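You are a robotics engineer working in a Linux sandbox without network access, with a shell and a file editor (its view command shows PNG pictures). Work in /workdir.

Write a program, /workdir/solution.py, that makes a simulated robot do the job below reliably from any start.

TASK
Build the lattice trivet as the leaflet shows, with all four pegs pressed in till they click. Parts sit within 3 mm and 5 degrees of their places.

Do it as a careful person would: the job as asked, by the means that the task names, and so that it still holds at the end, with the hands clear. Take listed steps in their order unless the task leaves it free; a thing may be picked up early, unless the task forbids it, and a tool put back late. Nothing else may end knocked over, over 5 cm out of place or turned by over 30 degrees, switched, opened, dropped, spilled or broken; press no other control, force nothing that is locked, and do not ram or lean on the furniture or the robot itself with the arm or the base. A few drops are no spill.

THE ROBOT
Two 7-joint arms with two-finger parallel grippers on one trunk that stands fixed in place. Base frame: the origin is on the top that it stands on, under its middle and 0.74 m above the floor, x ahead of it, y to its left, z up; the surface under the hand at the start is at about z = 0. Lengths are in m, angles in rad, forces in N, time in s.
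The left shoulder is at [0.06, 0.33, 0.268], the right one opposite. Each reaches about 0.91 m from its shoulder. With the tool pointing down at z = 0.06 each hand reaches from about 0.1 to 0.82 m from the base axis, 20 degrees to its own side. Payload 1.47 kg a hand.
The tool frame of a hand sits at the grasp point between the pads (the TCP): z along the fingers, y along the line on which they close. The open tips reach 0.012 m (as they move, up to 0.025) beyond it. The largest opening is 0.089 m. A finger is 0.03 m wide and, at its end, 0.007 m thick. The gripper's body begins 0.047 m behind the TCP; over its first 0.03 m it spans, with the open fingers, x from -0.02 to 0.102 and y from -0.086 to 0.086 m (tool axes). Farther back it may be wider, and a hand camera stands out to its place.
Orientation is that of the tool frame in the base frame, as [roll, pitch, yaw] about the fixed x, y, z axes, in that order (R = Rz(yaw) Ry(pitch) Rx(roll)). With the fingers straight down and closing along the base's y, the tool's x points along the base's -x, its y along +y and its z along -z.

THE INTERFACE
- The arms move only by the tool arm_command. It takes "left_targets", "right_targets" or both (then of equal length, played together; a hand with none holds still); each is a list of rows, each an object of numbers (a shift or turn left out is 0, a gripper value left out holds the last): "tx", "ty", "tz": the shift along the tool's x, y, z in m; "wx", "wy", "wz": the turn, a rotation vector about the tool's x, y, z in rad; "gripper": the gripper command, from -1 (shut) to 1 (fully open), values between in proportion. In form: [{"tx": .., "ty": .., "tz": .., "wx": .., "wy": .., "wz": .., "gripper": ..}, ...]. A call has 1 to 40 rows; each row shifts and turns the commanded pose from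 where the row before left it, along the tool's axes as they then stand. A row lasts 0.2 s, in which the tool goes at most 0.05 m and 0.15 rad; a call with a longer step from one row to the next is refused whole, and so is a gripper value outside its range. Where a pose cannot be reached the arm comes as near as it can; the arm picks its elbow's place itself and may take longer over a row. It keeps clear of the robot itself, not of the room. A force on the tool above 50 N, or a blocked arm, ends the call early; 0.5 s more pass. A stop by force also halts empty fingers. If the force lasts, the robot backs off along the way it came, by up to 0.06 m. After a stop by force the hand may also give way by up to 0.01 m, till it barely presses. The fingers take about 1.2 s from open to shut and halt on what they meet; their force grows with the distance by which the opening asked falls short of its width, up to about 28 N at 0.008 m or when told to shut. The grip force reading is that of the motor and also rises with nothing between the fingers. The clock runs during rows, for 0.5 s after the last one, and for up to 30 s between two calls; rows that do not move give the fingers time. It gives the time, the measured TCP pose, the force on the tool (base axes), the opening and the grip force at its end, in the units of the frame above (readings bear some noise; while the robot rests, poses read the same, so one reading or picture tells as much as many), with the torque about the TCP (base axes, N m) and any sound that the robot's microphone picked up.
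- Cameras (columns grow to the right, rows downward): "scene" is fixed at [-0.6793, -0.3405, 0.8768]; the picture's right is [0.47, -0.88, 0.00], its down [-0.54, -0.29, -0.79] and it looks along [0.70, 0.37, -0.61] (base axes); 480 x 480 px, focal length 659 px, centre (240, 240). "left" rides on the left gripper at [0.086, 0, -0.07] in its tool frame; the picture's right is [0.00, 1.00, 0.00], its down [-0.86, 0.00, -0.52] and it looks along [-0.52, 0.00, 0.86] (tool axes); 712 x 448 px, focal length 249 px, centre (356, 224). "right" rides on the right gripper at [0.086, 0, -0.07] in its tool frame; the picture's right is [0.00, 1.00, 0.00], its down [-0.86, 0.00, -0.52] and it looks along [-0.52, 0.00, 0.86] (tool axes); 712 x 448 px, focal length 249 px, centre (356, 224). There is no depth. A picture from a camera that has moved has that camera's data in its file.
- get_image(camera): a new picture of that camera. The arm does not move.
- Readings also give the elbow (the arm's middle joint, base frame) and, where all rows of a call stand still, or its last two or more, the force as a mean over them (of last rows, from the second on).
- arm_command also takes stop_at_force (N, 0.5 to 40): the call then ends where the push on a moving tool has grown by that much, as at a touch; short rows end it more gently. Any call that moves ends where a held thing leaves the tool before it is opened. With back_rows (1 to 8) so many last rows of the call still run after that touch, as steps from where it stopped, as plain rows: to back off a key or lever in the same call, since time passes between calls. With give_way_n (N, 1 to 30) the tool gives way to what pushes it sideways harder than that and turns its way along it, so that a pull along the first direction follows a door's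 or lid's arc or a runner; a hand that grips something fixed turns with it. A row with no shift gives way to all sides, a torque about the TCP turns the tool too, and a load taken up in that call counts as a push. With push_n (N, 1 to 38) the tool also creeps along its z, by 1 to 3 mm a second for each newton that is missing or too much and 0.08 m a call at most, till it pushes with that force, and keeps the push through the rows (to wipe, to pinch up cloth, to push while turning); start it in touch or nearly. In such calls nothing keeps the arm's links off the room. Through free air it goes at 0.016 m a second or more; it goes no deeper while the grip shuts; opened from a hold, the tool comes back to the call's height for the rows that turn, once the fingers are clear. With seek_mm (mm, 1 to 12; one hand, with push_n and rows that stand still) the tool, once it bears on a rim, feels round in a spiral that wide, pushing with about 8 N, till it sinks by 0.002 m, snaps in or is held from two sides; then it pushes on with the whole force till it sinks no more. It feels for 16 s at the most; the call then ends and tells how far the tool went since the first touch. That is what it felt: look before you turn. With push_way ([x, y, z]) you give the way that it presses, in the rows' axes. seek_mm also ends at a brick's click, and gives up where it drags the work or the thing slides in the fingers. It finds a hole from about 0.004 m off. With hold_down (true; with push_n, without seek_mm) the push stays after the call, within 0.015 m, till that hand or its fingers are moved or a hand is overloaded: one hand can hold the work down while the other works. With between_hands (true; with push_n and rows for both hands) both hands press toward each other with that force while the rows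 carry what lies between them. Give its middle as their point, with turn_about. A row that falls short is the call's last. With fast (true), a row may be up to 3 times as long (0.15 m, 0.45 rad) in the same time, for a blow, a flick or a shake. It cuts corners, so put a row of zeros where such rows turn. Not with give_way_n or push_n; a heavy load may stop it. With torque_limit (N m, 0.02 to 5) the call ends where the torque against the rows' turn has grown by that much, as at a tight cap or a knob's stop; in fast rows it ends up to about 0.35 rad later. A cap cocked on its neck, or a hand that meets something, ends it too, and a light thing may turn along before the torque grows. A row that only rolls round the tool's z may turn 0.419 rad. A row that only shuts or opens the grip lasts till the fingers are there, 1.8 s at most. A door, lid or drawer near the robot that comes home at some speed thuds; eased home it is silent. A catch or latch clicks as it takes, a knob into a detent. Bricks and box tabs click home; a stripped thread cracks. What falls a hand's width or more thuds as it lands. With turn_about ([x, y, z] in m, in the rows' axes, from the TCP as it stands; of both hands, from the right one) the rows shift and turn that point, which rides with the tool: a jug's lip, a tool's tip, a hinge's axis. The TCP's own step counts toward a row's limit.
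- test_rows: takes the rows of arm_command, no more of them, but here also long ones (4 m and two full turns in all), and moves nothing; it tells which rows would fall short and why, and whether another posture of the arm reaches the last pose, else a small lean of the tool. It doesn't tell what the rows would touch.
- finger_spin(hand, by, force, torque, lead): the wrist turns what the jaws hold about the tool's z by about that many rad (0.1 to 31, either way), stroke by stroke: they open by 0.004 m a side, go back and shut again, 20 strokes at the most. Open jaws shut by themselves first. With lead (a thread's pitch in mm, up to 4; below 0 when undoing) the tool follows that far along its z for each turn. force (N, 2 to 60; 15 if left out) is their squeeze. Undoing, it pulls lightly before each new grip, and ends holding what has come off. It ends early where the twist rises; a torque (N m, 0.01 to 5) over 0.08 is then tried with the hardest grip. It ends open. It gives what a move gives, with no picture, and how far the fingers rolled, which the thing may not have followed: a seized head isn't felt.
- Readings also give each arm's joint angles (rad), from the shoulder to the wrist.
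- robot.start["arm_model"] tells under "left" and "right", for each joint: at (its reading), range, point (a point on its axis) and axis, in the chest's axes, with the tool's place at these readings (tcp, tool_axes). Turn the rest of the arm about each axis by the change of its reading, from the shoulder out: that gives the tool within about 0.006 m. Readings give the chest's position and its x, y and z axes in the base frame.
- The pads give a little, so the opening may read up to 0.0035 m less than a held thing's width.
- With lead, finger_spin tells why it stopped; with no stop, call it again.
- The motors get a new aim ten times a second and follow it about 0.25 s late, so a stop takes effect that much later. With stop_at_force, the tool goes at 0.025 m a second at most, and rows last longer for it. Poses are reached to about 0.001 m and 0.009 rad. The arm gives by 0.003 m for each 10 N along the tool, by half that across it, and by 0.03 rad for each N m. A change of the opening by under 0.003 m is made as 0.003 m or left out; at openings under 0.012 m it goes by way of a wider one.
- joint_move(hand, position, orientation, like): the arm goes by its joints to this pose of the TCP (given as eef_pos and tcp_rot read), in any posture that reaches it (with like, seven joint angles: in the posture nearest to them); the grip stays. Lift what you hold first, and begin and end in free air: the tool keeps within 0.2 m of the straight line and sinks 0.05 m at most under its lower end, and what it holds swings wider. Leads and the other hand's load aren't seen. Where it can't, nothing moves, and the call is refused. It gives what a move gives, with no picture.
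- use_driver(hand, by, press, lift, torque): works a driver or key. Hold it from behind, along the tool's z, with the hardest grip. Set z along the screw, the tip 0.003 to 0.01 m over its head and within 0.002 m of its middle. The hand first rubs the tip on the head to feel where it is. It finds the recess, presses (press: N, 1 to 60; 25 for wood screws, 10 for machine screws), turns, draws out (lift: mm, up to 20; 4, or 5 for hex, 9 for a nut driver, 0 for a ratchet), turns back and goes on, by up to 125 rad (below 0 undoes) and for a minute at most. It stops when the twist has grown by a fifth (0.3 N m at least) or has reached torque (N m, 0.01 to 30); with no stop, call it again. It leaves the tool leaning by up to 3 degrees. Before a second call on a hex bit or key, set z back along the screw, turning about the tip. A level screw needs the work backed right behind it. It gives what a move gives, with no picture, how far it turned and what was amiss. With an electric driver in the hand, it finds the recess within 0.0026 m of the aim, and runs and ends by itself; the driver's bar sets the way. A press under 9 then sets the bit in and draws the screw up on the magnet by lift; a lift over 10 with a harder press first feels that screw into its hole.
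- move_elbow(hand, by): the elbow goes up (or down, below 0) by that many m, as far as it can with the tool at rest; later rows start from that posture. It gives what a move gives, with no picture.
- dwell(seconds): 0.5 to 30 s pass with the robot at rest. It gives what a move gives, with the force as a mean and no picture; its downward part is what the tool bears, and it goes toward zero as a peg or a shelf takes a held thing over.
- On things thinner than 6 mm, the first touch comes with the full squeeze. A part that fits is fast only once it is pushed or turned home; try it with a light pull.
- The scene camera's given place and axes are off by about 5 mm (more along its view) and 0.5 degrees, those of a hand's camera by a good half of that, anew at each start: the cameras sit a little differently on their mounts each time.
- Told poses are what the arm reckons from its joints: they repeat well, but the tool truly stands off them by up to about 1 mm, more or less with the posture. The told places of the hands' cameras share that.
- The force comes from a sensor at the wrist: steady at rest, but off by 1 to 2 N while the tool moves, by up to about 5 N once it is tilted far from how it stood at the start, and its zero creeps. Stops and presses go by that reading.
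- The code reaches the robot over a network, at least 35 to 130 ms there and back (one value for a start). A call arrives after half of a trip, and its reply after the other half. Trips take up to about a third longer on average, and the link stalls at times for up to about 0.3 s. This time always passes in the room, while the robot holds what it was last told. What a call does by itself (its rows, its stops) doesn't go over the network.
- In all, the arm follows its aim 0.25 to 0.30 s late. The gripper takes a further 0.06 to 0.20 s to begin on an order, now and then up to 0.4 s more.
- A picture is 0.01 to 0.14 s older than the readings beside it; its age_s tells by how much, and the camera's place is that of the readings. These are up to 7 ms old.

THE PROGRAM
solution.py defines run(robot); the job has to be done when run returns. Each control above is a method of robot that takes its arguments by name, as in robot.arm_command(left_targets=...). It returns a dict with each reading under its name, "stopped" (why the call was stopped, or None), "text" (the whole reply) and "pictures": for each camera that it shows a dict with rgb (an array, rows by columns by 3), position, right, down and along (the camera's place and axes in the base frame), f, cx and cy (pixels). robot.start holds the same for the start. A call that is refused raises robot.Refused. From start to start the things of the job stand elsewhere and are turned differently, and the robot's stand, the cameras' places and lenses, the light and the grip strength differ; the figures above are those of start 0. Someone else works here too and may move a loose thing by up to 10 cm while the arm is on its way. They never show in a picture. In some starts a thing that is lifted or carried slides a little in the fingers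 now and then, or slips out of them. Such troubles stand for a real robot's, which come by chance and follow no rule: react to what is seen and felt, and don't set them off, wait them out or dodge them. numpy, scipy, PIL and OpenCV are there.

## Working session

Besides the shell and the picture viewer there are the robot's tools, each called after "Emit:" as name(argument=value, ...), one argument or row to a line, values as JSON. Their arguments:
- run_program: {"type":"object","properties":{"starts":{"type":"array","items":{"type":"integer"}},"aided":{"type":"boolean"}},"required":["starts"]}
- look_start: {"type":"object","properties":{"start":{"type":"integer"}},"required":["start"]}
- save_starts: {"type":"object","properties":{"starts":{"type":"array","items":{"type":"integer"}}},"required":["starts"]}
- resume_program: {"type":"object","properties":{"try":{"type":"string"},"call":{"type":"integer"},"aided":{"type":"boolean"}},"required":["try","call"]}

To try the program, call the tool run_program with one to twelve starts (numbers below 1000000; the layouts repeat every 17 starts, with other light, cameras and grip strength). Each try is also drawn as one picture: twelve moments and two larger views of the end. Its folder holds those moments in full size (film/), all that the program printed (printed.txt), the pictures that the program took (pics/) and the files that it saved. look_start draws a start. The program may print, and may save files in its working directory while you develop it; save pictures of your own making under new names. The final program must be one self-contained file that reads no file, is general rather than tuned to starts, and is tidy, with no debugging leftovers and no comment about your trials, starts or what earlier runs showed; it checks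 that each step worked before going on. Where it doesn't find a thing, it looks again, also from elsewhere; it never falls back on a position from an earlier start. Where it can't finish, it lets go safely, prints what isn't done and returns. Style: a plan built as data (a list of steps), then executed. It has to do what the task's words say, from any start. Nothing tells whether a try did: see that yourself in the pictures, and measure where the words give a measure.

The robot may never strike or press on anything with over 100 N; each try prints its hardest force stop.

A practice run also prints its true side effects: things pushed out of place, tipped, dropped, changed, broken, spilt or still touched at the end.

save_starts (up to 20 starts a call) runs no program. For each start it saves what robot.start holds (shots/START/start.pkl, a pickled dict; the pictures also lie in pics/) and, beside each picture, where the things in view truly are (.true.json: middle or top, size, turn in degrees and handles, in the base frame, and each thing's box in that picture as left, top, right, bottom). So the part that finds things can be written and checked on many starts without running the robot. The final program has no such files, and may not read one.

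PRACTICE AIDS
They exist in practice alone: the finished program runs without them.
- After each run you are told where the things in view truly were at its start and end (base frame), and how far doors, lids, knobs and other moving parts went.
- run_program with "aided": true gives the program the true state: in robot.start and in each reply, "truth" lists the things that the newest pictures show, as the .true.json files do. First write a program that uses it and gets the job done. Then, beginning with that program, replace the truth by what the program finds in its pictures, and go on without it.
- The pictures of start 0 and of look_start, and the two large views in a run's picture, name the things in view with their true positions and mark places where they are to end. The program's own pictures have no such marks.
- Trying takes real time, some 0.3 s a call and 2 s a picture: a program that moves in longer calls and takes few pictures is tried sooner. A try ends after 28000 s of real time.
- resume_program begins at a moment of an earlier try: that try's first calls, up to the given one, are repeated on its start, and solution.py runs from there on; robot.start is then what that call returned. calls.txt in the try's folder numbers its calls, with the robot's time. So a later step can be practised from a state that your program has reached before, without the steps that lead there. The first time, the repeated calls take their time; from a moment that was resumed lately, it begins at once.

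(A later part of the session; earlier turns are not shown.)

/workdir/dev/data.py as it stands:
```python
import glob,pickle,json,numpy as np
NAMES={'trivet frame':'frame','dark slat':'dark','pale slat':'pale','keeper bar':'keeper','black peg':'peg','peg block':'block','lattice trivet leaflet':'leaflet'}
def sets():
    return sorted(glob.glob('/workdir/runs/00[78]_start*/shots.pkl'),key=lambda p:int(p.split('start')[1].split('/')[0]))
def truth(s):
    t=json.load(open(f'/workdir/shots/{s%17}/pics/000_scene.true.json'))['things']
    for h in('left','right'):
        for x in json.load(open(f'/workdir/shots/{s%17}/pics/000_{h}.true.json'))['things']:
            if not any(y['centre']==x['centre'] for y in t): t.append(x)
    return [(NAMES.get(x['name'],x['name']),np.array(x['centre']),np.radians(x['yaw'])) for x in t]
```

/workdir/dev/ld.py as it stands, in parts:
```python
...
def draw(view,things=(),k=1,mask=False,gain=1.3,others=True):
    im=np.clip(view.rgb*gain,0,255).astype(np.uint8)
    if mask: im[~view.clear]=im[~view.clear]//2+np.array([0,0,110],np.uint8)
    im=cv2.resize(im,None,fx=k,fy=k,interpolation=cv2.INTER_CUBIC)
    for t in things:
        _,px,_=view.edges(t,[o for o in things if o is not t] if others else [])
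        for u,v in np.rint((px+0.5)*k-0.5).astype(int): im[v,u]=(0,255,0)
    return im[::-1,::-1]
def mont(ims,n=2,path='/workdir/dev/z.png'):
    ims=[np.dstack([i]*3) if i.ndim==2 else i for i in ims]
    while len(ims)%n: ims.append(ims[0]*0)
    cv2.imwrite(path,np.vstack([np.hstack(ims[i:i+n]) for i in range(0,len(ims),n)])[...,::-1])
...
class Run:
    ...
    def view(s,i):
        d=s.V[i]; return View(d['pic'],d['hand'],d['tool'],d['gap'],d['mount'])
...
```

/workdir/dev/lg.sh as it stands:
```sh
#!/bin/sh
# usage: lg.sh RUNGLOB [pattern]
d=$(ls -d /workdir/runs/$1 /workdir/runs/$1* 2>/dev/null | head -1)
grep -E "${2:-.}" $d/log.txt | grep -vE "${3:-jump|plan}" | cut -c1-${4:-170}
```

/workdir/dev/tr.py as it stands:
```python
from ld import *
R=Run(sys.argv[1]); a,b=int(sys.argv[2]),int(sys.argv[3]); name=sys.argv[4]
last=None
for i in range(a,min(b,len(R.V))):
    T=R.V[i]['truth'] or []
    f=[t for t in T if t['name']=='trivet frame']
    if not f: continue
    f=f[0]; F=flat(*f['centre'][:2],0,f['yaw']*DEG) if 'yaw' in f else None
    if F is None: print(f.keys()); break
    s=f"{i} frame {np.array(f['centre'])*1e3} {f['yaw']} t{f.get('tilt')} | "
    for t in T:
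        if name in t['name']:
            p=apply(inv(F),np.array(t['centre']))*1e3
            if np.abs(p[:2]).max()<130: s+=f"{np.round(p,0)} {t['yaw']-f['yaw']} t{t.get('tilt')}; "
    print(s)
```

Emit:
run_program(
  starts=[0,1,2,7,12,13,14,11],
  aided=true,
)

```text
start 0: the program ran to its end; ended at 788 s after 705 calls; force stops 0; side effects: none; picture: runs/027_start0/film.png
truly, at the start (base frame, m): trivet frame middle [0.303, 0.162, 0.013], turned -138.0 degrees; dark slat middle [0.516, 0.17, 0.01], turned -47.0 degrees; pale slat middle [0.271, -0.001, 0.01], turned -49.0 degrees; dark slat middle [0.486, 0.256, 0.01], turned -50.0 degrees; pale slat middle [0.138, 0.049, 0.01], turned -45.0 degrees; dark slat middle [0.518, 0.296, 0.01], turned -47.0 degrees; pale slat middle [0.244, -0.115, 0.01], turned -37.0 degrees; dark slat middle [0.503, 0.383, 0.01], turned -54.0 degrees; pale slat middle [0.18, -0.13, 0.01], turned -33.0 degrees; keeper bar middle [0.54, 0.444, 0.005], turned -44.0 degrees; keeper bar middle [0.081, -0.166, 0.005], turned -68.0 degrees; black peg middle [0.46, 0.095, 0.019], turned -142.0 degrees; black peg middle [0.421, 0.065, 0.019], turned -142.0 degrees; black peg middle [0.382, 0.034, 0.019], turned -142.0 degrees; black peg middle [0.342, 0.003, 0.019], turned -142.0 degrees; lattice trivet leaflet middle [0.553, -0.078, 0.133], turned -135.0 degrees
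truly, at the end (base frame, m): trivet frame middle [0.306, 0.159, 0.013], turned -137.0 degrees; dark slat middle [0.274, 0.195, 0.016], turned -137.0 degrees; pale slat middle [0.342, 0.192, 0.016], turned -47.0 degrees; dark slat middle [0.296, 0.171, 0.016], turned 43.0 degrees; pale slat middle [0.271, 0.127, 0.016], turned -47.0 degrees; dark slat middle [0.317, 0.148, 0.016], turned 43.0 degrees; pale slat middle [0.318, 0.17, 0.016], turned -47.0 degrees; dark slat middle [0.339, 0.124, 0.016], turned -137.0 degrees; pale slat middle [0.295, 0.149, 0.016], turned -47.0 degrees; keeper bar middle [0.248, 0.223, 0.021], turned -137.0 degrees; keeper bar middle [0.365, 0.097, 0.021], turned -137.0 degrees; black peg middle [0.311, 0.281, 0.021], turned -92.0 degrees; black peg middle [0.428, 0.155, 0.021], turned -137.0 degrees; black peg middle [0.301, 0.038, 0.021], turned -137.0 degrees; black peg middle [0.185, 0.164, 0.021], turned -93.0 degrees; lattice trivet leaflet middle [0.553, -0.078, 0.133], turned -135.0 degrees
real 967 views 95

start 1: the program ran to its end; ended at 1064 s after 866 calls; force stops 0; side effects: none; picture: runs/027_start1/film.png
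truly, at the start (base frame, m): trivet frame middle [0.267, 0.173, 0.013], turned -147.0 degrees; dark slat middle [0.304, 0.328, 0.01], turned -47.0 degrees; pale slat middle [0.181, 0.056, 0.01], turned -42.0 degrees; dark slat middle [0.491, 0.228, 0.01], turned -60.0 degrees; pale slat middle [0.236, -0.053, 0.01], turned -47.0 degrees; dark slat middle [0.476, 0.334, 0.01], turned -45.0 degrees; pale slat middle [0.083, 0.083, 0.01], turned -34.0 degrees; dark slat middle [0.484, 0.395, 0.01], turned -39.0 degrees; pale slat middle [0.168, -0.095, 0.01], turned -49.0 degrees; keeper bar middle [0.528, 0.45, 0.005], turned -44.0 degrees; keeper bar middle [0.098, -0.144, 0.005], turned -68.0 degrees; black peg middle [0.461, 0.123, 0.019], turned -141.0 degrees; black peg middle [0.421, 0.092, 0.019], turned -141.0 degrees; black peg middle [0.382, 0.06, 0.019], turned -141.0 degrees; black peg middle [0.343, 0.029, 0.019], turned -141.0 degrees; lattice trivet leaflet middle [0.551, -0.005, 0.133], turned -132.0 degrees
truly, at the end (base frame, m): trivet frame middle [0.398, 0.236, 0.013], turned -140.0 degrees; dark slat middle [0.366, 0.273, 0.016], turned -140.0 degrees; pale slat middle [0.361, 0.205, 0.016], turned -50.0 degrees; dark slat middle [0.429, 0.2, 0.016], turned 40.0 degrees; pale slat middle [0.434, 0.267, 0.016], turned -50.0 degrees; dark slat middle [0.408, 0.224, 0.016], turned 40.0 degrees; pale slat middle [0.41, 0.247, 0.016], turned -50.0 degrees; dark slat middle [0.387, 0.249, 0.016], turned 40.0 degrees; pale slat middle [0.385, 0.226, 0.016], turned 130.0 degrees; keeper bar middle [0.453, 0.171, 0.021], turned 40.0 degrees; keeper bar middle [0.342, 0.302, 0.021], turned 40.0 degrees; black peg middle [0.519, 0.226, 0.021],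 turned 175.0 degrees; black peg middle [0.276, 0.246, 0.021], turned -95.0 degrees; black peg middle [0.388, 0.115, 0.021], turned 175.0 degrees; black peg middle [0.408, 0.358, 0.021], turned -140.0 degrees; lattice trivet leaflet middle [0.551, -0.005, 0.133], turned -132.0 degrees
lay pale slat 4: no hand can carry the part
lay keeper 1: the part does not sit in its place
real 1269 views 134

start 2: the program ran to its end; ended at 1062 s after 910 calls; force stops 0; side effects: none; picture: runs/027_start2/film.png
truly, at the start (base frame, m): trivet frame middle [0.262, 0.12, 0.013], turned -121.0 degrees; dark slat middle [0.442, 0.159, 0.01], turned -56.0 degrees; pale slat middle [0.171, -0.013, 0.01], turned -40.0 degrees; dark slat middle [0.364, 0.31, 0.01], turned -46.0 degrees; pale slat middle [0.14, -0.052, 0.01], turned -49.0 degrees; dark slat middle [0.497, 0.235, 0.01], turned -46.0 degrees; pale slat middle [0.12, -0.096, 0.01], turned -42.0 degrees; dark slat middle [0.415, 0.377, 0.01], turned -50.0 degrees; pale slat middle [0.087, -0.134, 0.01], turned -56.0 degrees; keeper bar middle [0.613, 0.285, 0.005], turned -68.0 degrees; keeper bar middle [-0.01, -0.129, 0.005], turned -57.0 degrees; black peg middle [0.39, -0.033, 0.019], turned -140.0 degrees; black peg middle [0.351, -0.065, 0.019], turned -140.0 degrees; black peg middle [0.313, -0.096, 0.019], turned -140.0 degrees; black peg middle [0.274, -0.128, 0.019], turned -140.0 degrees; lattice trivet leaflet middle [0.529, -0.131, 0.133], turned -133.0 degrees
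truly, at the end (base frame, m): trivet frame middle [0.285, 0.108, 0.013], turned -129.0 degrees; dark slat middle [0.323, 0.078, 0.016], turned -129.0 degrees; pale slat middle [0.256, 0.071, 0.016], turned -39.0 degrees; dark slat middle [0.298, 0.098, 0.016], turned -129.0 degrees; pale slat middle [0.316, 0.146, 0.016], turned -39.0 degrees; dark slat middle [0.274, 0.119, 0.016], turned -129.0 degrees; pale slat middle [0.276, 0.096, 0.016], turned -39.0 degrees; dark slat middle [0.249, 0.139, 0.016], turned -129.0 degrees; pale slat middle [0.296, 0.121, 0.016], turned -39.0 degrees; keeper bar middle [0.353, 0.054, 0.021], turned -129.0 degrees; keeper bar middle [0.219, 0.163, 0.021], turned 51.0 degrees; black peg middle [0.298, -0.013, 0.021], turned -129.0 degrees; black peg middle [0.164, 0.096, 0.021], turned -84.0 degrees; black peg middle [0.407, 0.121, 0.021], turned -129.0 degrees; black peg middle [0.273, 0.23, 0.021], turned -129.0 degrees; lattice trivet leaflet middle [0.529, -0.131, 0.133], turned -133.0 degrees
lay keeper 2: there is no free spot for the part
lay keeper 2: the part does not sit in its place
real 1203 views 130

start 7: the program ran to its end; ended at 878 s after 747 calls; force stops 0; side effects: lt keeper1 is still touched; picture: runs/027_start7/film.png
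truly, at the start (base frame, m): trivet frame middle [0.32, 0.134, 0.013], turned -141.0 degrees; dark slat middle [0.42, 0.25, 0.01], turned -40.0 degrees; pale slat middle [0.147, 0.072, 0.01], turned -42.0 degrees; dark slat middle [0.455, 0.269, 0.01], turned -46.0 degrees; pale slat middle [0.208, -0.05, 0.01], turned -50.0 degrees; dark slat middle [0.474, 0.311, 0.01], turned -48.0 degrees; pale slat middle [0.15, -0.048, 0.01], turned -45.0 degrees; dark slat middle [0.606, 0.278, 0.01], turned -42.0 degrees; pale slat middle [0.138, -0.109, 0.01], turned -47.0 degrees; keeper bar middle [0.508, 0.462, 0.005], turned -74.0 degrees; keeper bar middle [0.073, -0.156, 0.005], turned -17.0 degrees; black peg middle [0.445, 0.017, 0.019], turned -147.0 degrees; black peg middle [0.403, -0.01, 0.019], turned -147.0 degrees; black peg middle [0.362, -0.038, 0.019], turned -147.0 degrees; black peg middle [0.32, -0.066, 0.019], turned -147.0 degrees; lattice trivet leaflet middle [0.501, -0.144, 0.133], turned -130.0 degrees
truly, at the end (base frame, m): trivet frame middle [0.311, 0.126, 0.013], turned -139.0 degrees; dark slat middle [0.28, 0.162, 0.016], turned -139.0 degrees; pale slat middle [0.299, 0.115, 0.016], turned -49.0 degrees; dark slat middle [0.301, 0.138, 0.016], turned -139.0 degrees; pale slat middle [0.348, 0.157, 0.016], turned -49.0 degrees; dark slat middle [0.322, 0.114, 0.016], turned 41.0 degrees; pale slat middle [0.324, 0.136, 0.016], turned 131.0 degrees; dark slat middle [0.343, 0.09, 0.016], turned 41.0 degrees; pale slat middle [0.275, 0.094, 0.016], turned -49.0 degrees; keeper bar middle [0.257, 0.217, 0.025], turned -94.0 degrees; keeper bar middle [0.255, 0.191, 0.038], turned -140.0 degrees; black peg middle [0.445, 0.017, 0.019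], turned -147.0 degrees; black peg middle [0.403, -0.01, 0.019], turned -147.0 degrees; black peg middle [0.362, -0.038, 0.019], turned -147.0 degrees; black peg middle [0.32, -0.066, 0.019], turned -147.0 degrees; peg block middle [0.382, -0.024, 0.009], turned -147.0 degrees
calibrate the left hand: the frame is not where it was
lay dark slat 4: the left arm stopped in row 9 (left hand): the held thing left the tool; the commanded pose is now the measured one
lay keeper 1: the left arm stopped (left hand): the held thing left the tool; the commanded pose is now the measured one
lay keeper 1: the left arm fell short
lay keeper 1: the part has turned in the fingers
real 999 views 126

start 12: the program ran to its end; ended at 860 s after 687 calls; force stops 0; side effects: lt frame is still touched; picture: runs/027_start12/film.png
truly, at the start (base frame, m): trivet frame middle [0.207, 0.187, 0.013], turned -90.0 degrees; dark slat middle [0.233, 0.355, 0.01], turned -14.0 degrees; pale slat middle [0.201, 0.059, 0.01], turned 3.0 degrees; dark slat middle [0.2, 0.429, 0.01], turned -4.0 degrees; pale slat middle [0.199, 0.02, 0.01], turned -3.0 degrees; dark slat middle [0.175, 0.473, 0.01], turned -4.0 degrees; pale slat middle [0.178, -0.02, 0.01], turned 4.0 degrees; dark slat middle [0.193, 0.503, 0.01], turned 0.0 degrees; pale slat middle [0.168, -0.067, 0.01], turned -2.0 degrees; keeper bar middle [0.126, 0.573, 0.005], turned -24.0 degrees; keeper bar middle [0.108, -0.153, 0.005], turned -25.0 degrees; black peg middle [0.356, 0.193, 0.019], turned -84.0 degrees; black peg middle [0.361, 0.143, 0.019], turned -84.0 degrees; black peg middle [0.366, 0.093, 0.019], turned -84.0 degrees; black peg middle [0.371, 0.044, 0.019], turned -84.0 degrees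; lattice trivet leaflet middle [0.507, 0.225, 0.133], turned -88.0 degrees
truly, at the end (base frame, m): trivet frame middle [0.229, 0.174, 0.013], turned -90.0 degrees; dark slat middle [0.244, 0.175, 0.016], turned -90.0 degrees; pale slat middle [0.201, 0.058, 0.01], turned 1.0 degrees; dark slat middle [0.181, 0.174, 0.016], turned 90.0 degrees; pale slat middle [0.229, 0.126, 0.016], turned 0.0 degrees; dark slat middle [0.213, 0.174, 0.016], turned -90.0 degrees; pale slat middle [0.229, 0.158, 0.016], turned 0.0 degrees; dark slat middle [0.277, 0.174, 0.016], turned -90.0 degrees; pale slat middle [0.229, 0.191, 0.016], turned 0.0 degrees; keeper bar middle [0.126, 0.573, 0.005], turned -24.0 degrees; keeper bar middle [0.108, -0.153, 0.005], turned -25.0 degrees; black peg middle [0.356, 0.193, 0.019], turned -84.0 degrees; black peg middle [0.361, 0.143, 0.019], turned -84.0 degrees; black peg middle [0.366, 0.093, 0.019], turned -84.0 degrees; black peg middle [0.371, 0.044, 0.019], turned -84.0 degrees; peg block middle [0.363, 0.118, 0.009], turned -84.0 degrees
lay dark slat 4: the right arm fell short
lay pale slat 4: the fingers met something beside the part
lay pale slat 4: the fingers met something beside the part
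lay pale slat 4: the fingers met something beside the part
real 927 views 97

start 13: the program ran to its end; ended at 976 s after 834 calls; force stops 0; side effects: none; picture: runs/027_start13/film.png
truly, at the start (base frame, m): trivet frame middle [0.267, 0.162, 0.013], turned -124.0 degrees; dark slat middle [0.385, 0.265, 0.01], turned -52.0 degrees; pale slat middle [0.146, 0.08, 0.01], turned -41.0 degrees; dark slat middle [0.364, 0.349, 0.01], turned -45.0 degrees; pale slat middle [0.159, 0.003, 0.01], turned -47.0 degrees; dark slat middle [0.445, 0.354, 0.01], turned -43.0 degrees; pale slat middle [0.107, 0.002, 0.01], turned -46.0 degrees; dark slat middle [0.446, 0.406, 0.01], turned -45.0 degrees; pale slat middle [0.147, -0.1, 0.01], turned -51.0 degrees; keeper bar middle [0.516, 0.456, 0.005], turned -32.0 degrees; keeper bar middle [0.136, -0.158, 0.005], turned -48.0 degrees; black peg middle [0.464, 0.128, 0.019], turned -136.0 degrees; black peg middle [0.428, 0.093, 0.019], turned -136.0 degrees; black peg middle [0.392, 0.058, 0.019], turned -136.0 degrees; black peg middle [0.356, 0.023, 0.019], turned -136.0 degrees; lattice trivet leaflet middle [0.527, -0.054, 0.133], turned -131.0 degrees
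truly, at the end (base frame, m): trivet frame middle [0.31, 0.161, 0.013], turned -132.0 degrees; dark slat middle [0.346, 0.129, 0.016], turned -132.0 degrees; pale slat middle [0.3, 0.149, 0.016], turned -42.0 degrees; dark slat middle [0.323, 0.15, 0.016], turned 48.0 degrees; pale slat middle [0.321, 0.173, 0.016], turned -42.0 degrees; dark slat middle [0.299, 0.171, 0.016], turned 48.0 degrees; pale slat middle [0.343, 0.197, 0.016], turned -42.0 degrees; dark slat middle [0.275, 0.193, 0.016], turned -132.0 degrees; pale slat middle [0.279, 0.125, 0.016], turned -42.0 degrees; keeper bar middle [0.246, 0.218, 0.021], turned -131.0 degrees; keeper bar middle [0.375, 0.104, 0.021], turned 48.0 degrees; black peg middle [0.432, 0.168, 0.031], turned -132.0 degrees; black peg middle [0.305, 0.284, 0.036], turned -131.0 degrees; black peg middle [0.189, 0.153, 0.029], turned -87.0 degrees; black peg middle [0.317, 0.039, 0.028], turned -131.0 degrees; lattice trivet leaflet middle [0.527, -0.054, 0.133], turned -131.0 degrees
start peg 4: the part is not to be seen in its place
start peg 4: no hand can carry the part
start peg 4: no hand can carry the part
real 1076 views 138

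start 14: the program ran to its end; ended at 589 s after 396 calls; force stops 0; side effects: none; picture: runs/027_start14/film.png
truly, at the start (base frame, m): trivet frame middle [0.305, 0.154, 0.013], turned -150.0 degrees; dark slat middle [0.412, 0.25, 0.01], turned -41.0 degrees; pale slat middle [0.236, 0.02, 0.01], turned -45.0 degrees; dark slat middle [0.422, 0.305, 0.01], turned -52.0 degrees; pale slat middle [0.183, -0.005, 0.01], turned -47.0 degrees; dark slat middle [0.523, 0.284, 0.01], turned -51.0 degrees; pale slat middle [0.087, 0.029, 0.01], turned -47.0 degrees; dark slat middle [0.611, 0.283, 0.01], turned -34.0 degrees; pale slat middle [0.192, -0.145, 0.01], turned -39.0 degrees; keeper bar middle [0.592, 0.404, 0.005], turned -29.0 degrees; keeper bar middle [0.089, -0.179, 0.005], turned -78.0 degrees; black peg middle [0.535, 0.146, 0.019], turned -131.0 degrees; black peg middle [0.503, 0.108, 0.019], turned -131.0 degrees; black peg middle [0.47, 0.07, 0.019], turned -131.0 degrees; black peg middle [0.438, 0.032, 0.019], turned -131.0 degrees; peg block middle [0.486, 0.089, 0.009], turned -131.0 degrees
truly, at the end (base frame, m): trivet frame middle [0.311, 0.141, 0.013], turned -134.0 degrees; dark slat middle [0.276, 0.174, 0.016], turned -134.0 degrees; pale slat middle [0.236, 0.02, 0.01], turned -45.0 degrees; dark slat middle [0.299, 0.152, 0.016], turned 46.0 degrees; pale slat middle [0.183, -0.005, 0.01], turned -47.0 degrees; dark slat middle [0.322, 0.13, 0.016], turned 46.0 degrees; pale slat middle [0.087, 0.029, 0.01], turned -47.0 degrees; dark slat middle [0.355, 0.124, 0.02], turned 37.0 degrees; pale slat middle [0.192, -0.145, 0.01], turned -39.0 degrees; keeper bar middle [0.592, 0.404, 0.005],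 turned -29.0 degrees; keeper bar middle [0.089, -0.179, 0.005], turned -78.0 degrees; black peg middle [0.535, 0.146, 0.019], turned -131.0 degrees; black peg middle [0.503, 0.108, 0.019], turned -131.0 degrees; black peg middle [0.47, 0.07, 0.019], turned -131.0 degrees; black peg middle [0.438, 0.032, 0.019], turned -131.0 degrees; lattice trivet leaflet middle [0.496, -0.151, 0.133], turned -139.0 degrees
calibrate the left hand: the frame is not felt where it is seen
lay dark slat 4: the left arm stopped (left hand): the held thing left the tool; the commanded pose is now the measured one
lay dark slat 4: no hand can carry the part
lay dark slat 4: no hand can carry the part
real 623 views 85

start 11: the program ran to its end; ended at 974 s after 870 calls; force stops 0; side effects: none; picture: runs/027_start11/film.png
truly, at the start (base frame, m): trivet frame middle [0.301, 0.151, 0.013], turned -136.0 degrees; dark slat middle [0.413, 0.247, 0.01], turned -49.0 degrees; pale slat middle [0.204, 0.056, 0.01], turned -35.0 degrees; dark slat middle [0.393, 0.338, 0.01], turned -49.0 degrees; pale slat middle [0.217, -0.038, 0.01], turned -40.0 degrees; dark slat middle [0.553, 0.213, 0.01], turned -18.0 degrees; pale slat middle [0.177, -0.074, 0.01], turned -42.0 degrees; dark slat middle [0.532, 0.323, 0.01], turned -45.0 degrees; pale slat middle [0.131, -0.07, 0.01], turned -44.0 degrees; keeper bar middle [0.598, 0.356, 0.005], turned -25.0 degrees; keeper bar middle [0.163, -0.166, 0.005], turned -43.0 degrees; black peg middle [0.455, 0.081, 0.019], turned -136.0 degrees; black peg middle [0.42, 0.046, 0.019], turned -136.0 degrees; black peg middle [0.384, 0.011, 0.019], turned -136.0 degrees; black peg middle [0.348, -0.023, 0.019], turned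 -136.0 degrees; lattice trivet leaflet middle [0.574, -0.06, 0.133], turned -138.0 degrees
truly, at the end (base frame, m): trivet frame middle [0.306, 0.15, 0.013], turned -136.0 degrees; dark slat middle [0.34, 0.116, 0.016], turned -136.0 degrees; pale slat middle [0.272, 0.117, 0.016], turned -45.0 degrees; dark slat middle [0.295, 0.162, 0.016], turned 45.0 degrees; pale slat middle [0.295, 0.139, 0.016], turned -46.0 degrees; dark slat middle [0.318, 0.139, 0.016], turned 44.0 degrees; pale slat middle [0.318, 0.162, 0.016], turned -46.0 degrees; dark slat middle [0.273, 0.185, 0.016], turned 44.0 degrees; pale slat middle [0.341, 0.184, 0.016], turned -46.0 degrees; keeper bar middle [0.246, 0.211, 0.021], turned -136.0 degrees; keeper bar middle [0.367, 0.089, 0.021], turned 45.0 degrees; black peg middle [0.428, 0.149, 0.021], turned -135.0 degrees; black peg middle [0.308, 0.272, 0.021], turned -90.0 degrees; black peg middle [0.185, 0.151, 0.021], turned -90.0 degrees; black peg middle [0.308, 0.03, 0.035], turned -90.0 degrees; peg block middle [0.402, 0.029, 0.009], turned -136.0 degrees
press in peg 1: the part is not to be seen in its place
press in peg 4: the part is not to be seen in its place
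press in peg 1: the part is not to be seen in its place
press in peg 4: the part is not to be seen in its place
press in peg 1: the part is not to be seen in its place
real 1122 views 137
```

```bash
cd /workdir; ctx(){ sh dev/lg.sh $1 . "in place|plan" 150 | grep -B$2 -A$3 -m$4 TROUBLE; }; echo == 7; ctx 027_start7 9 3 5 | cut -c1-135 | tail -n +12; echo == 14; ctx 027_start14 8 2 2 | cut -c1-135
```

```text
== 7
[8|31] jump left [0.4  0.42 0.36] [-0.24 -0.68 -0.06  2.35  0.06  1.17 -0.3 ] 0.006103
[9|34] jump left [0.4  0.31 0.36] [ 0.07 -0.73  0.    2.38 -0.02  1.18  0.08] 0.003309
--
[39|233] jump left [0.61 0.28 0.08] [ 0.1   0.45 -0.01  1.89  0.01  0.79 -0.64] 0.03342
[40|237] see dark 0.9105 [ 1.54  1.23 -0.43 -0.75 -1.02  0.1 ] -0.8104
[40|241] grip 9 [ 0.09 -0.35  0.75  1.59  0.    2.03]
[41|244] held (0.88, 129) [ 0.57  0.   -0.35  0.31 -4.   -0.78] 9 T[-1.  1.  1.] tilt 0
[41|246] jump left [0.34 0.1  0.08] [ 0.48 -0.08  0.23  2.63  0.02  0.6   1.43] 0.01368
[42|249] held (0.85, 130) [ 0.08  0.03 -0.03 -0.38 -1.   -0.29] 9 T[1. 0. 1.] tilt 0
[42|249] frame (0.87, 861) [ 0.31  0.03 -0.2  -2.99 -0.41  1.15]
[43|252] held (0.8, 130) [ 0.    0.    0.01  0.28 -0.29  1.12] 9 T[0. 0. 1.] tilt 0
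[43|252] frame (0.78, 819) [ 0.1  -0.02  0.29 -0.06  0.36  0.19]
[43|258] TROUBLE the left arm stopped in row 9 (left hand): the held thing left the tool; the commanded pose is now the measured one
[43|258] STEP recover1
[44|264] jump left [0.4  0.42 0.36] [-0.24 -0.68 -0.06  2.35  0.06  1.17 -0.3 ] 0.0111
[45|267] jump left [0.4  0.31 0.36] [ 0.07 -0.73  0.    2.38 -0.02  1.18  0.08] 0.005829
--
[73|463] press 6 0.1114 [0.2 0.4 0.5]
[74|467] frame (0.86, 767) [ 0.1   1.14  0.07  0.37 -1.    2.81]
[74|467] STEP lay keeper 1
[74|470] jump left [0.51 0.46 0.07] [-0.34  0.23  0.06  2.25 -0.02  0.67 -1.54] 0.005435
[75|474] see keeper 0.98 [ 1.49  0.24  0.16 -0.1   2.46  1.06] -0.2561
[75|478] grip 17.3 [ 0.22  0.42 -0.4  -0.41 -0.    2.11]
[76|481] held (0.76, 194) [ 0.02  0.01 -0.59  0.18 -5.29  0.54] 17.3 T[-1.  0.  1.] tilt 0
[76|483]    ! joint_move stopped (left hand): the held thing left the tool; the commanded pose is now the measured one 
[76|483] jump left [0.24 0.2  0.08] [ 0.4  -0.63  0.3   3.06  0.28  0.71 -1.96] 0.06402
[76|483] TROUBLE the left arm stopped (left hand): the held thing left the tool; the commanded pose is now the measured one
[76|483] STEP recover2
[77|489] jump left [0.4  0.42 0.36] [-0.24 -0.68 -0.06  2.35  0.06  1.17 -0.3 ] 0.009098
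[78|492] jump left [0.4  0.31 0.36] [ 0.07 -0.73  0.    2.38 -0.02  1.18  0.08] 0.004796
--
[100|576] jump left [0.25 0.2  0.07] [ 0.49 -0.61  0.18  3.06  0.16  0.69  1.24] 0.01043
[101|579] held (0.86, 192) [-0.03  0.01  0.05  0.05 -0.07 -0.08] 17.3 T[-0.  0.  0.] tilt 0
[101|579] frame (0.9, 351) [-0.83 -0.26 -0.01  0.74 -1.36 18.06]
[102|586] held (0.79, 194) [ 0.12 -0.22  0.99  0.74 -0.09  2.09] 17.6 T[ 0.  1. -0.] tilt 8
[102|586] frame (0.89, 343) [ 0.01 -0.43 -0.2   4.93 -0.33  1.01]
[102|593] entered [-0.7  1.7  2.5] [-0.08 -0.11 17.27  4.46  1.78  3.05]
[102|600] jump left [0.25 0.2  0.07] [ 0.34 -0.64  0.39  3.06  0.35  0.71  1.13] 0.007272
[103|603] held (0.66, 198) [ 0.13  0.    1.23  0.84  8.2  -1.45] 17.9 T[-0.  1. -0.] tilt 12
[103|603] frame (0.92, 363) [ 0.2   0.58  0.16 -1.49 -0.78 -1.7 ]
[103|609] TROUBLE the left arm fell short
[103|609] STEP recover3
[105|613] refind 0.8813 [ 0.15  0.1  -0.15  0.94  1.01  0.41]
[105|615] jump left [0.2  0.01 0.07] [ 1.17 -0.09 -0.01  2.66 -0.    0.59  0.11] 0.04211
--
[123|728] see keeper 0.916 [ 0.15 -1.16 -0.2   0.05 -1.95 17.5 ] -0.1959
[123|732] grip 17.3 [ 0.7  -0.36 -0.24  0.59 -2.    0.3 ]
[124|735] held (0.9, 193) [ 0.02  0.03 -0.45 -0.22 -1.91 -0.42] 17.3 T[-0.  1.  1.] tilt 0
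[124|737] jump left [0.25 0.19 0.08] [ 0.62 -0.57  0.    3.05 -0.01  0.67  1.36] 0.03306
[125|740] held (0.82, 192) [ 0.06 -0.01  0.31 -0.14  3.76  1.4 ] 17.3 T[-1.  0.  0.] tilt 1
[125|740] frame (0.83, 258) [-2.14  4.97 -0.3   0.21  0.5   2.48]
[126|747] SLID (0.49, 196)
[126|747] held (0.8, 196) [  0.66  -0.14   0.44   0.89 -67.81  -7.61] 17.6 T[ 0. -0. -1.] tilt 7
[126|747] frame (0.89, 250) [-0.1  -0.4  -0.08 -3.74 -4.33 -0.72]
[126|747] TROUBLE the part has turned in the fingers
== 14
[6|21] frame (0.88, 1199) [-3.62  5.83 -0.48 -4.74  9.75  1.69]
[6|21] frame (0.84, 1207) [ 0.39 -2.34 -0.07  0.08 -8.87 -1.61]
[6|21] frame (0.91, 1125) [ 2.25 -0.18  0.08  9.95 -1.    1.82]
[6|23] jump left [0.23 0.11 0.09] [ 0.91 -0.45  0.    2.89  0.    0.7  -0.15] 0.009605
[7|26] frame (0.9, 1020) [-0.36  0.29 -0.39 -4.12 -4.09 -1.78]
[7|31] touch left -0.007552 [ 0.9 -0.3  2. ] [  85.89    1.34  -70.4  -421.43 -418.8  1530.8 ]
[7|31] touch left -0.007552 [ 0.9 -0.3  2. ] [  85.89    1.34  -70.4  -421.43 -418.8  1530.8 ]
[7|31] touch left -0.007552 [ 0.9 -0.3  2. ] [  85.89    1.34  -70.4  -421.43 -418.8  1530.8 ]
[7|33] TROUBLE the frame is not felt where it is seen
[7|33] STEP recover0
[8|37] jump left [0.4  0.42 0.36] [-0.24 -0.68 -0.06  2.35  0.06  1.17 -0.3 ] 0.0111
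--
[39|235] frame (0.85, 942) [-0.28  0.17  0.1  -0.45  0.34 -0.85]
[39|235] STEP lay dark slat 4
[39|238] jump left [0.61 0.28 0.08] [ 0.09  0.46 -0.01  1.88  0.01  0.8  -0.53] 0.01457
[40|242] see dark 0.963 [ 0.09  0.38  0.22 -1.22 -0.87  1.49] -0.5558
[40|246] grip 8.7 [ 0.23  0.35 -0.09 -0.41  0.   -2.04]
[41|249] held (0.94, 161) [ 0.47  0.31 -0.21  0.16  1.25 -3.62] 8.7 T[ 0. -1.  1.] tilt 0
[41|251]    ! joint_move stopped (left hand): the held thing left the tool; the commanded pose is now the measured one 
[41|251] jump left [0.35 0.11 0.08] [ 0.6  -0.08  0.07  2.62  0.    0.6   1.47] 0.04019
[41|251] TROUBLE the left arm stopped (left hand): the held thing left the tool; the commanded pose is now the measured one
[41|251] STEP recover1
[42|257] jump left [0.4  0.42 0.36] [-0.24 -0.68 -0.06  2.35  0.06  1.17 -0.3 ] 0.0101
```

```bash
cd /workdir/dev; python tr.py 027_start14 3 12 xx | uniq -f1 | cut -c1-100; python tr.py 027_start14 41 44 dark | cut -c1-250; python tr.py 027_start7 43 45 dark | cut -c1-250;  python tr.py 027_start7 76 78 keeper | cut -c1-250; python - <<'E'
from ld import *
A=Run('027_start14'); B=Run('027_start7')
ims=[draw(R.view(i))[40:400,120:620] for R,i in [(A,41),(A,50),(A,51),(B,76),(B,85),(B,86)]]
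mont(ims,3)
E
```

```text
3 frame [305. 154.  13.] -150.0 t0 | 
7 frame [259. 190.  13.] -150.0 t0 | 
41 frame [311. 141.  13.] -134.0 t0 | [  1. -48.  16.] 0.0 t0; [  0. -16.  16.] 180.0 t0; [ 0. 16. 16.] 180.0 t0; [-18.  43.  20.] 171.0 t90; 
42 frame [311. 141.  13.] -134.0 t0 | [  1. -48.  16.] 0.0 t0; [  0. -16.  16.] 180.0 t0; [ 0. 16. 16.] 180.0 t0; [-18.  43.  20.] 171.0 t90; 
43 frame [311. 141.  13.] -134.0 t0 | [  1. -48.  16.] 0.0 t0; [  0. -16.  16.] 180.0 t0; [ 0. 16. 16.] 180.0 t0; [-18.  43.  20.] 171.0 t90; 
43 frame [304. 133.  13.] -138.0 t0 | [  1. -48.  16.] 0.0 t0; [  0. -16.  16.] 0.0 t0; [ 1. 16. 16.] 180.0 t0; [ 0. 48. 16.] 180.0 t0; 
44 frame [304. 133.  13.] -138.0 t0 | [  1. -48.  16.] 0.0 t0; [  0. -16.  16.] 0.0 t0; [ 1. 16. 16.] 180.0 t0; [ 0. 48. 16.] 180.0 t0; 
76 frame [303. 134.  13.] -138.0 t0 | [-11. -72.  31.] 4.0 t0; 
77 frame [303. 134.  13.] -138.0 t0 | [-11. -72.  31.] 4.0 t0; 
```

View /workdir/dev/z.png

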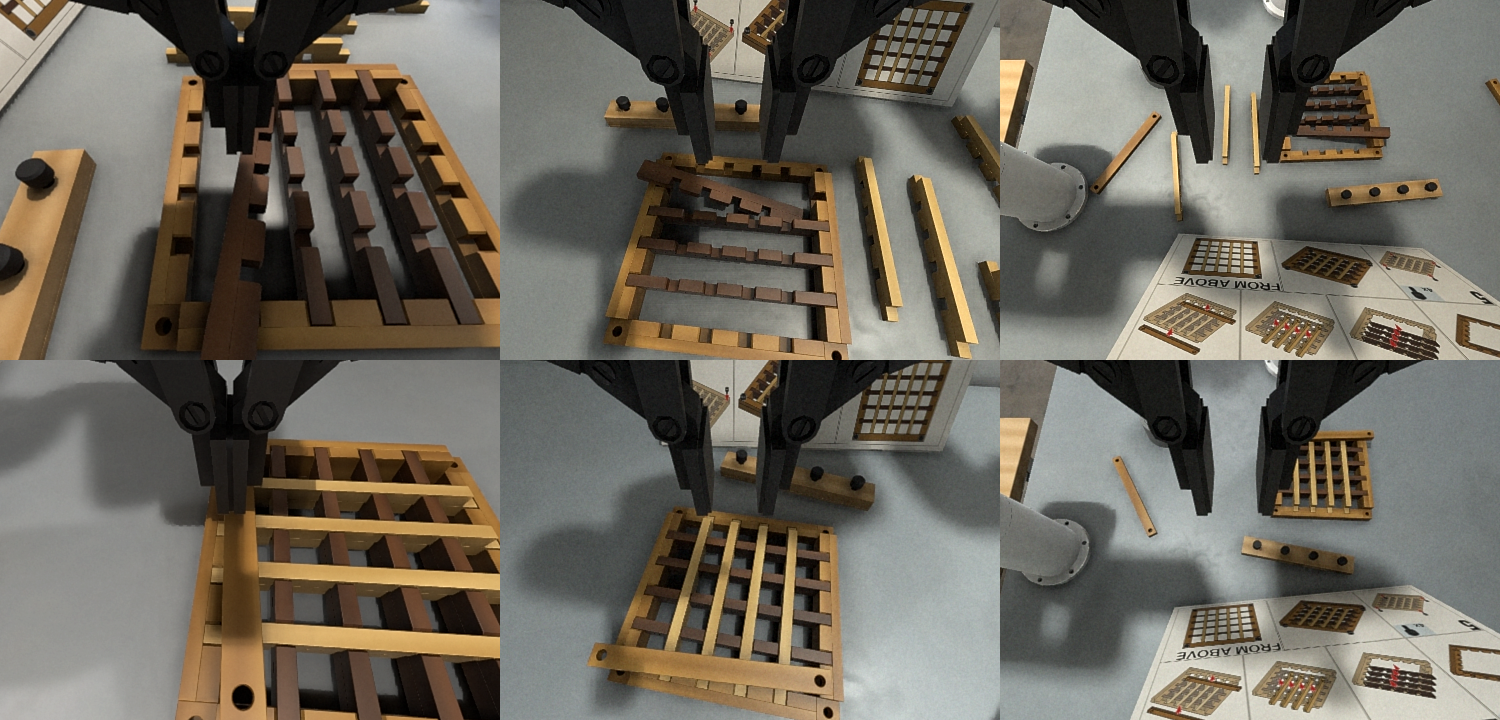

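```bash
cd /workdir; ctx(){ sh dev/lg.sh $1 . "zzzz" 150 | grep -B$2 -A$3 -m$4 TROUBLE | cut -c1-140; }; echo == 13; ctx 027_start13 7 0 1; echo == 11; ctx 027_start11 4 0 2; echo == 12; ctx 027_start12 6 0 2; echo == 1; ctx 027_start1 7 0 2; echo == 2; ctx 027_start2 8 0 2; grep -h "in place press" runs/027_start{0,1,2,11,13}/log.txt | awk '{printf "%.2f ", $8}'
```

```text
== 13
[93|675] held (0.98, 51) [-0.07 -0.    0.07  0.05  0.47 -0.  ] 15.1 T[-1.  1.  1.] tilt 0
[93|675] frame (0.81, 475) [ 0.16 -0.23  0.12  0.92 -0.65 -0.13]
[93|676] hole 1 [-0.4  -0.7  19.99  0.   -0.02 -0.  ]
[93|679] entered [-0.5 -0.1 -0.5] [-0.97 -0.98 17.05  2.09  2.22  3.64]
[93|681] pushed [-0.7 -0.8  6.2] [-0.63 -0.29 12.46  1.11 -3.79  4.61]
[94|689] frame (0.82, 499) [-0.04  0.06  0.08  1.14  0.18 -1.35]
[94|689] in place press in peg 4 0.4694 [-0.22  0.01  7.02  0.   -0.   -0.  ]
[94|689] TROUBLE the part is not to be seen in its place
== 11
[84|627] STEP press in peg 1
[84|629] jump right [0.3  0.03 0.11] [ 1.23  0.06 -0.26  2.35  0.02  0.73  0.19] 0.07805
[85|634] frame (0.79, 311) [ 0.92  0.41  1.33  4.83 -2.32 -1.23]
[85|634] in place press in peg 1 0.3404 [-0.44 -1.62  5.02  0.04 -0.01  0.  ]
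[85|634] TROUBLE the part is not to be seen in its place
--
[101|729] STEP press in peg 4
[101|731] jump right [0.3  0.03 0.11] [ 1.13  0.06 -0.16  2.35  0.01  0.73  0.19] 0.06624
[102|736] frame (0.82, 253) [-0.46 -0.88 -0.89  1.68 -1.67  0.47]
[102|736] in place press in peg 4 0.2708 [-0.03 -0.63  4.    0.01 -0.   -0.  ]
[102|736] TROUBLE the part is not to be seen in its place
== 12
[50|392] frame (0.87, 1003) [-0.25 -0.18 -0.3  -3.01  0.15 -1.53]
[51|395] held (0.67, 126) [-0.15 -0.03  0.09 -0.65  1.02  0.28] 8.7 T[-0.  1.  0.] tilt 1
[51|395] frame (0.88, 910) [ 0.19  0.05  0.01  2.2  -0.97 -0.25]
[51|402] borne [-0.4  0.1  0. ] [-0.76  0.07 16.93  5.03 -3.01  1.05]
[51|402] borne [-0.4  0.1  0. ] [-0.76  0.07 16.93  5.03 -3.01  1.05]
[51|403] entered False 1.33 [ 0.6  1.2 -0.2]
[51|412] TROUBLE the right arm fell short
--
[76|585] STEP make room for the pegs
[76|585] room [0.13] []
[76|585] STEP lay pale slat 4
[76|585] plan pale [(1.0, 'r', 0, False), (1.5, 'r', 0, False), (2.0, 'r', -32, False), (2.5, 'r', 32, False)]
[76|588] jump right [0.2  0.06 0.08] [ 1.34  0.06 -0.12  2.44  0.01  0.64  1.2 ] 0.139
[77|592] see pale 0.9307 [ 0.69 -0.05  0.28 -0.08  0.85 -0.16] -0.09473
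[77|595] TROUBLE the fingers met something beside the part
== 1
[63|406] room [0.04] [149.73  -9.06   0.22   0.     0.     0.  ]
[63|408] jump right [0.37 0.11 0.08] [ 0.95  0.42  0.01  1.95 -0.01  0.78  0.26] 0.008068
[64|412] frame (0.84, 881) [-0.18  0.44 -0.24 -3.17 -4.37 -0.87]
[64|416] grip 18 [-0.26 -0.04  0.69  1.59 -2.   -1.94]
[65|424] frame (0.85, 1006) [ 0.98  0.07  0.46  0.96 -4.89 -3.37]
[65|424] STEP lay pale slat 4
[65|424] plan pale []
[65|424] TROUBLE no hand can carry the part
--
[82|495] entered False 6.72 [-0.7  0.2  1.3]
[82|501] press 6 0.5689 [-0.5  0.5  0.1]
[83|505] frame (0.83, 625) [ 0.08 -0.59  0.37 -0.49 -1.65 -3.11]
[83|505] in place lay pale slat 4 0.9767 [ 0.51 -0.22  0.02 -0.    0.14  1.57]
[83|505] STEP lay keeper 1
[83|507] jump left [0.45 0.17 0.09] [ 0.33  0.06  0.06  2.39 -0.01  0.68  1.09] 0.05004
[83|512] press 6 -10.19 [-0.1  0.4 -0.1]
[83|512] TROUBLE the part does not sit in its place
== 2
[63|469] no way right 0.04452 [ 0.2  -0.11  0.03]
[63|470] no way right 0.02223 [ 0.2  -0.11  0.03]
[63|471] no way right 5.294e-05 [ 0.17 -0.08  0.03]
[63|472] no way right 0.0002078 [ 0.17 -0.08  0.03]
[63|473] no way right 0.04418 [ 0.2  -0.11  0.03]
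[63|474] no way right 0.2334 [ 0.2  -0.11  0.03]
[63|475] no way right 0.0006497 [ 0.17 -0.08  0.03]
[63|476] no way right 0.554 [ 0.17 -0.08  0.03]
[63|476] TROUBLE there is no free spot for the part
--
[75|521] in place press in peg 1 0.1324 [ 0.42  0.74 14.01 -0.02  0.01  0.  ]
[75|521] in place press in peg 2 0.1178 [ 0.69  0.57  0.   -0.02  0.01  0.  ]
[75|521] in place press in peg 3 0.05814 [-0.06  0.24 15.   -0.01 -0.   -0.  ]
[75|521] in place press in peg 4 0.1275 [ 0.96 -0.25  0.    0.01  0.02  0.  ]
[75|521] found True {}
[75|521] STEP lay keeper 2
[75|523] jump left [0.22 0.16 0.09] [ 0.81 -0.67 -0.    3.03 -0.    0.77 -1.43] 0.009505
[75|528] press 6 -9.576 [-1.   0.3  3. ]
[75|528] TROUBLE the part does not sit in its place
0.90 0.94 0.90 0.81 0.80 0.92 0.78 0.92 0.76 0.73 0.84 0.71 0.71 0.65 0.89 0.79 0.05 0.18 0.20 0.13 0.20 0.28 0.24 0.22 0.84 0.89 0.75 0.98 0.67 0.97 0.94 1.00 0.75 0.94 0.98 0.94 0.87 1.00 0.86 0.79 0.13 0.12 0.06 0.13 0.11 0.22 0.05 0.30 0.82 0.94 0.77 0.75 0.63 0.65 0.98 0.85 0.78 0.89 0.83 0.83 0.85 0.97 0.70 0.59 0.80 0.92 0.77 0.70 0.34 0.89 0.91 0.78 0.47 0.92 0.96 0.92 0.84 0.90 1.00 0.27 0.47 0.92 0.80 0.88 0.38 0.85 0.79 0.91 0.44 0.98 0.88 0.45 0.53 0.83 0.80 0.84 0.36 0.92 0.98 0.67 0.47 0.83 0.97 0.66 0.15 0.52 0.95 0.70 0.33 
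```

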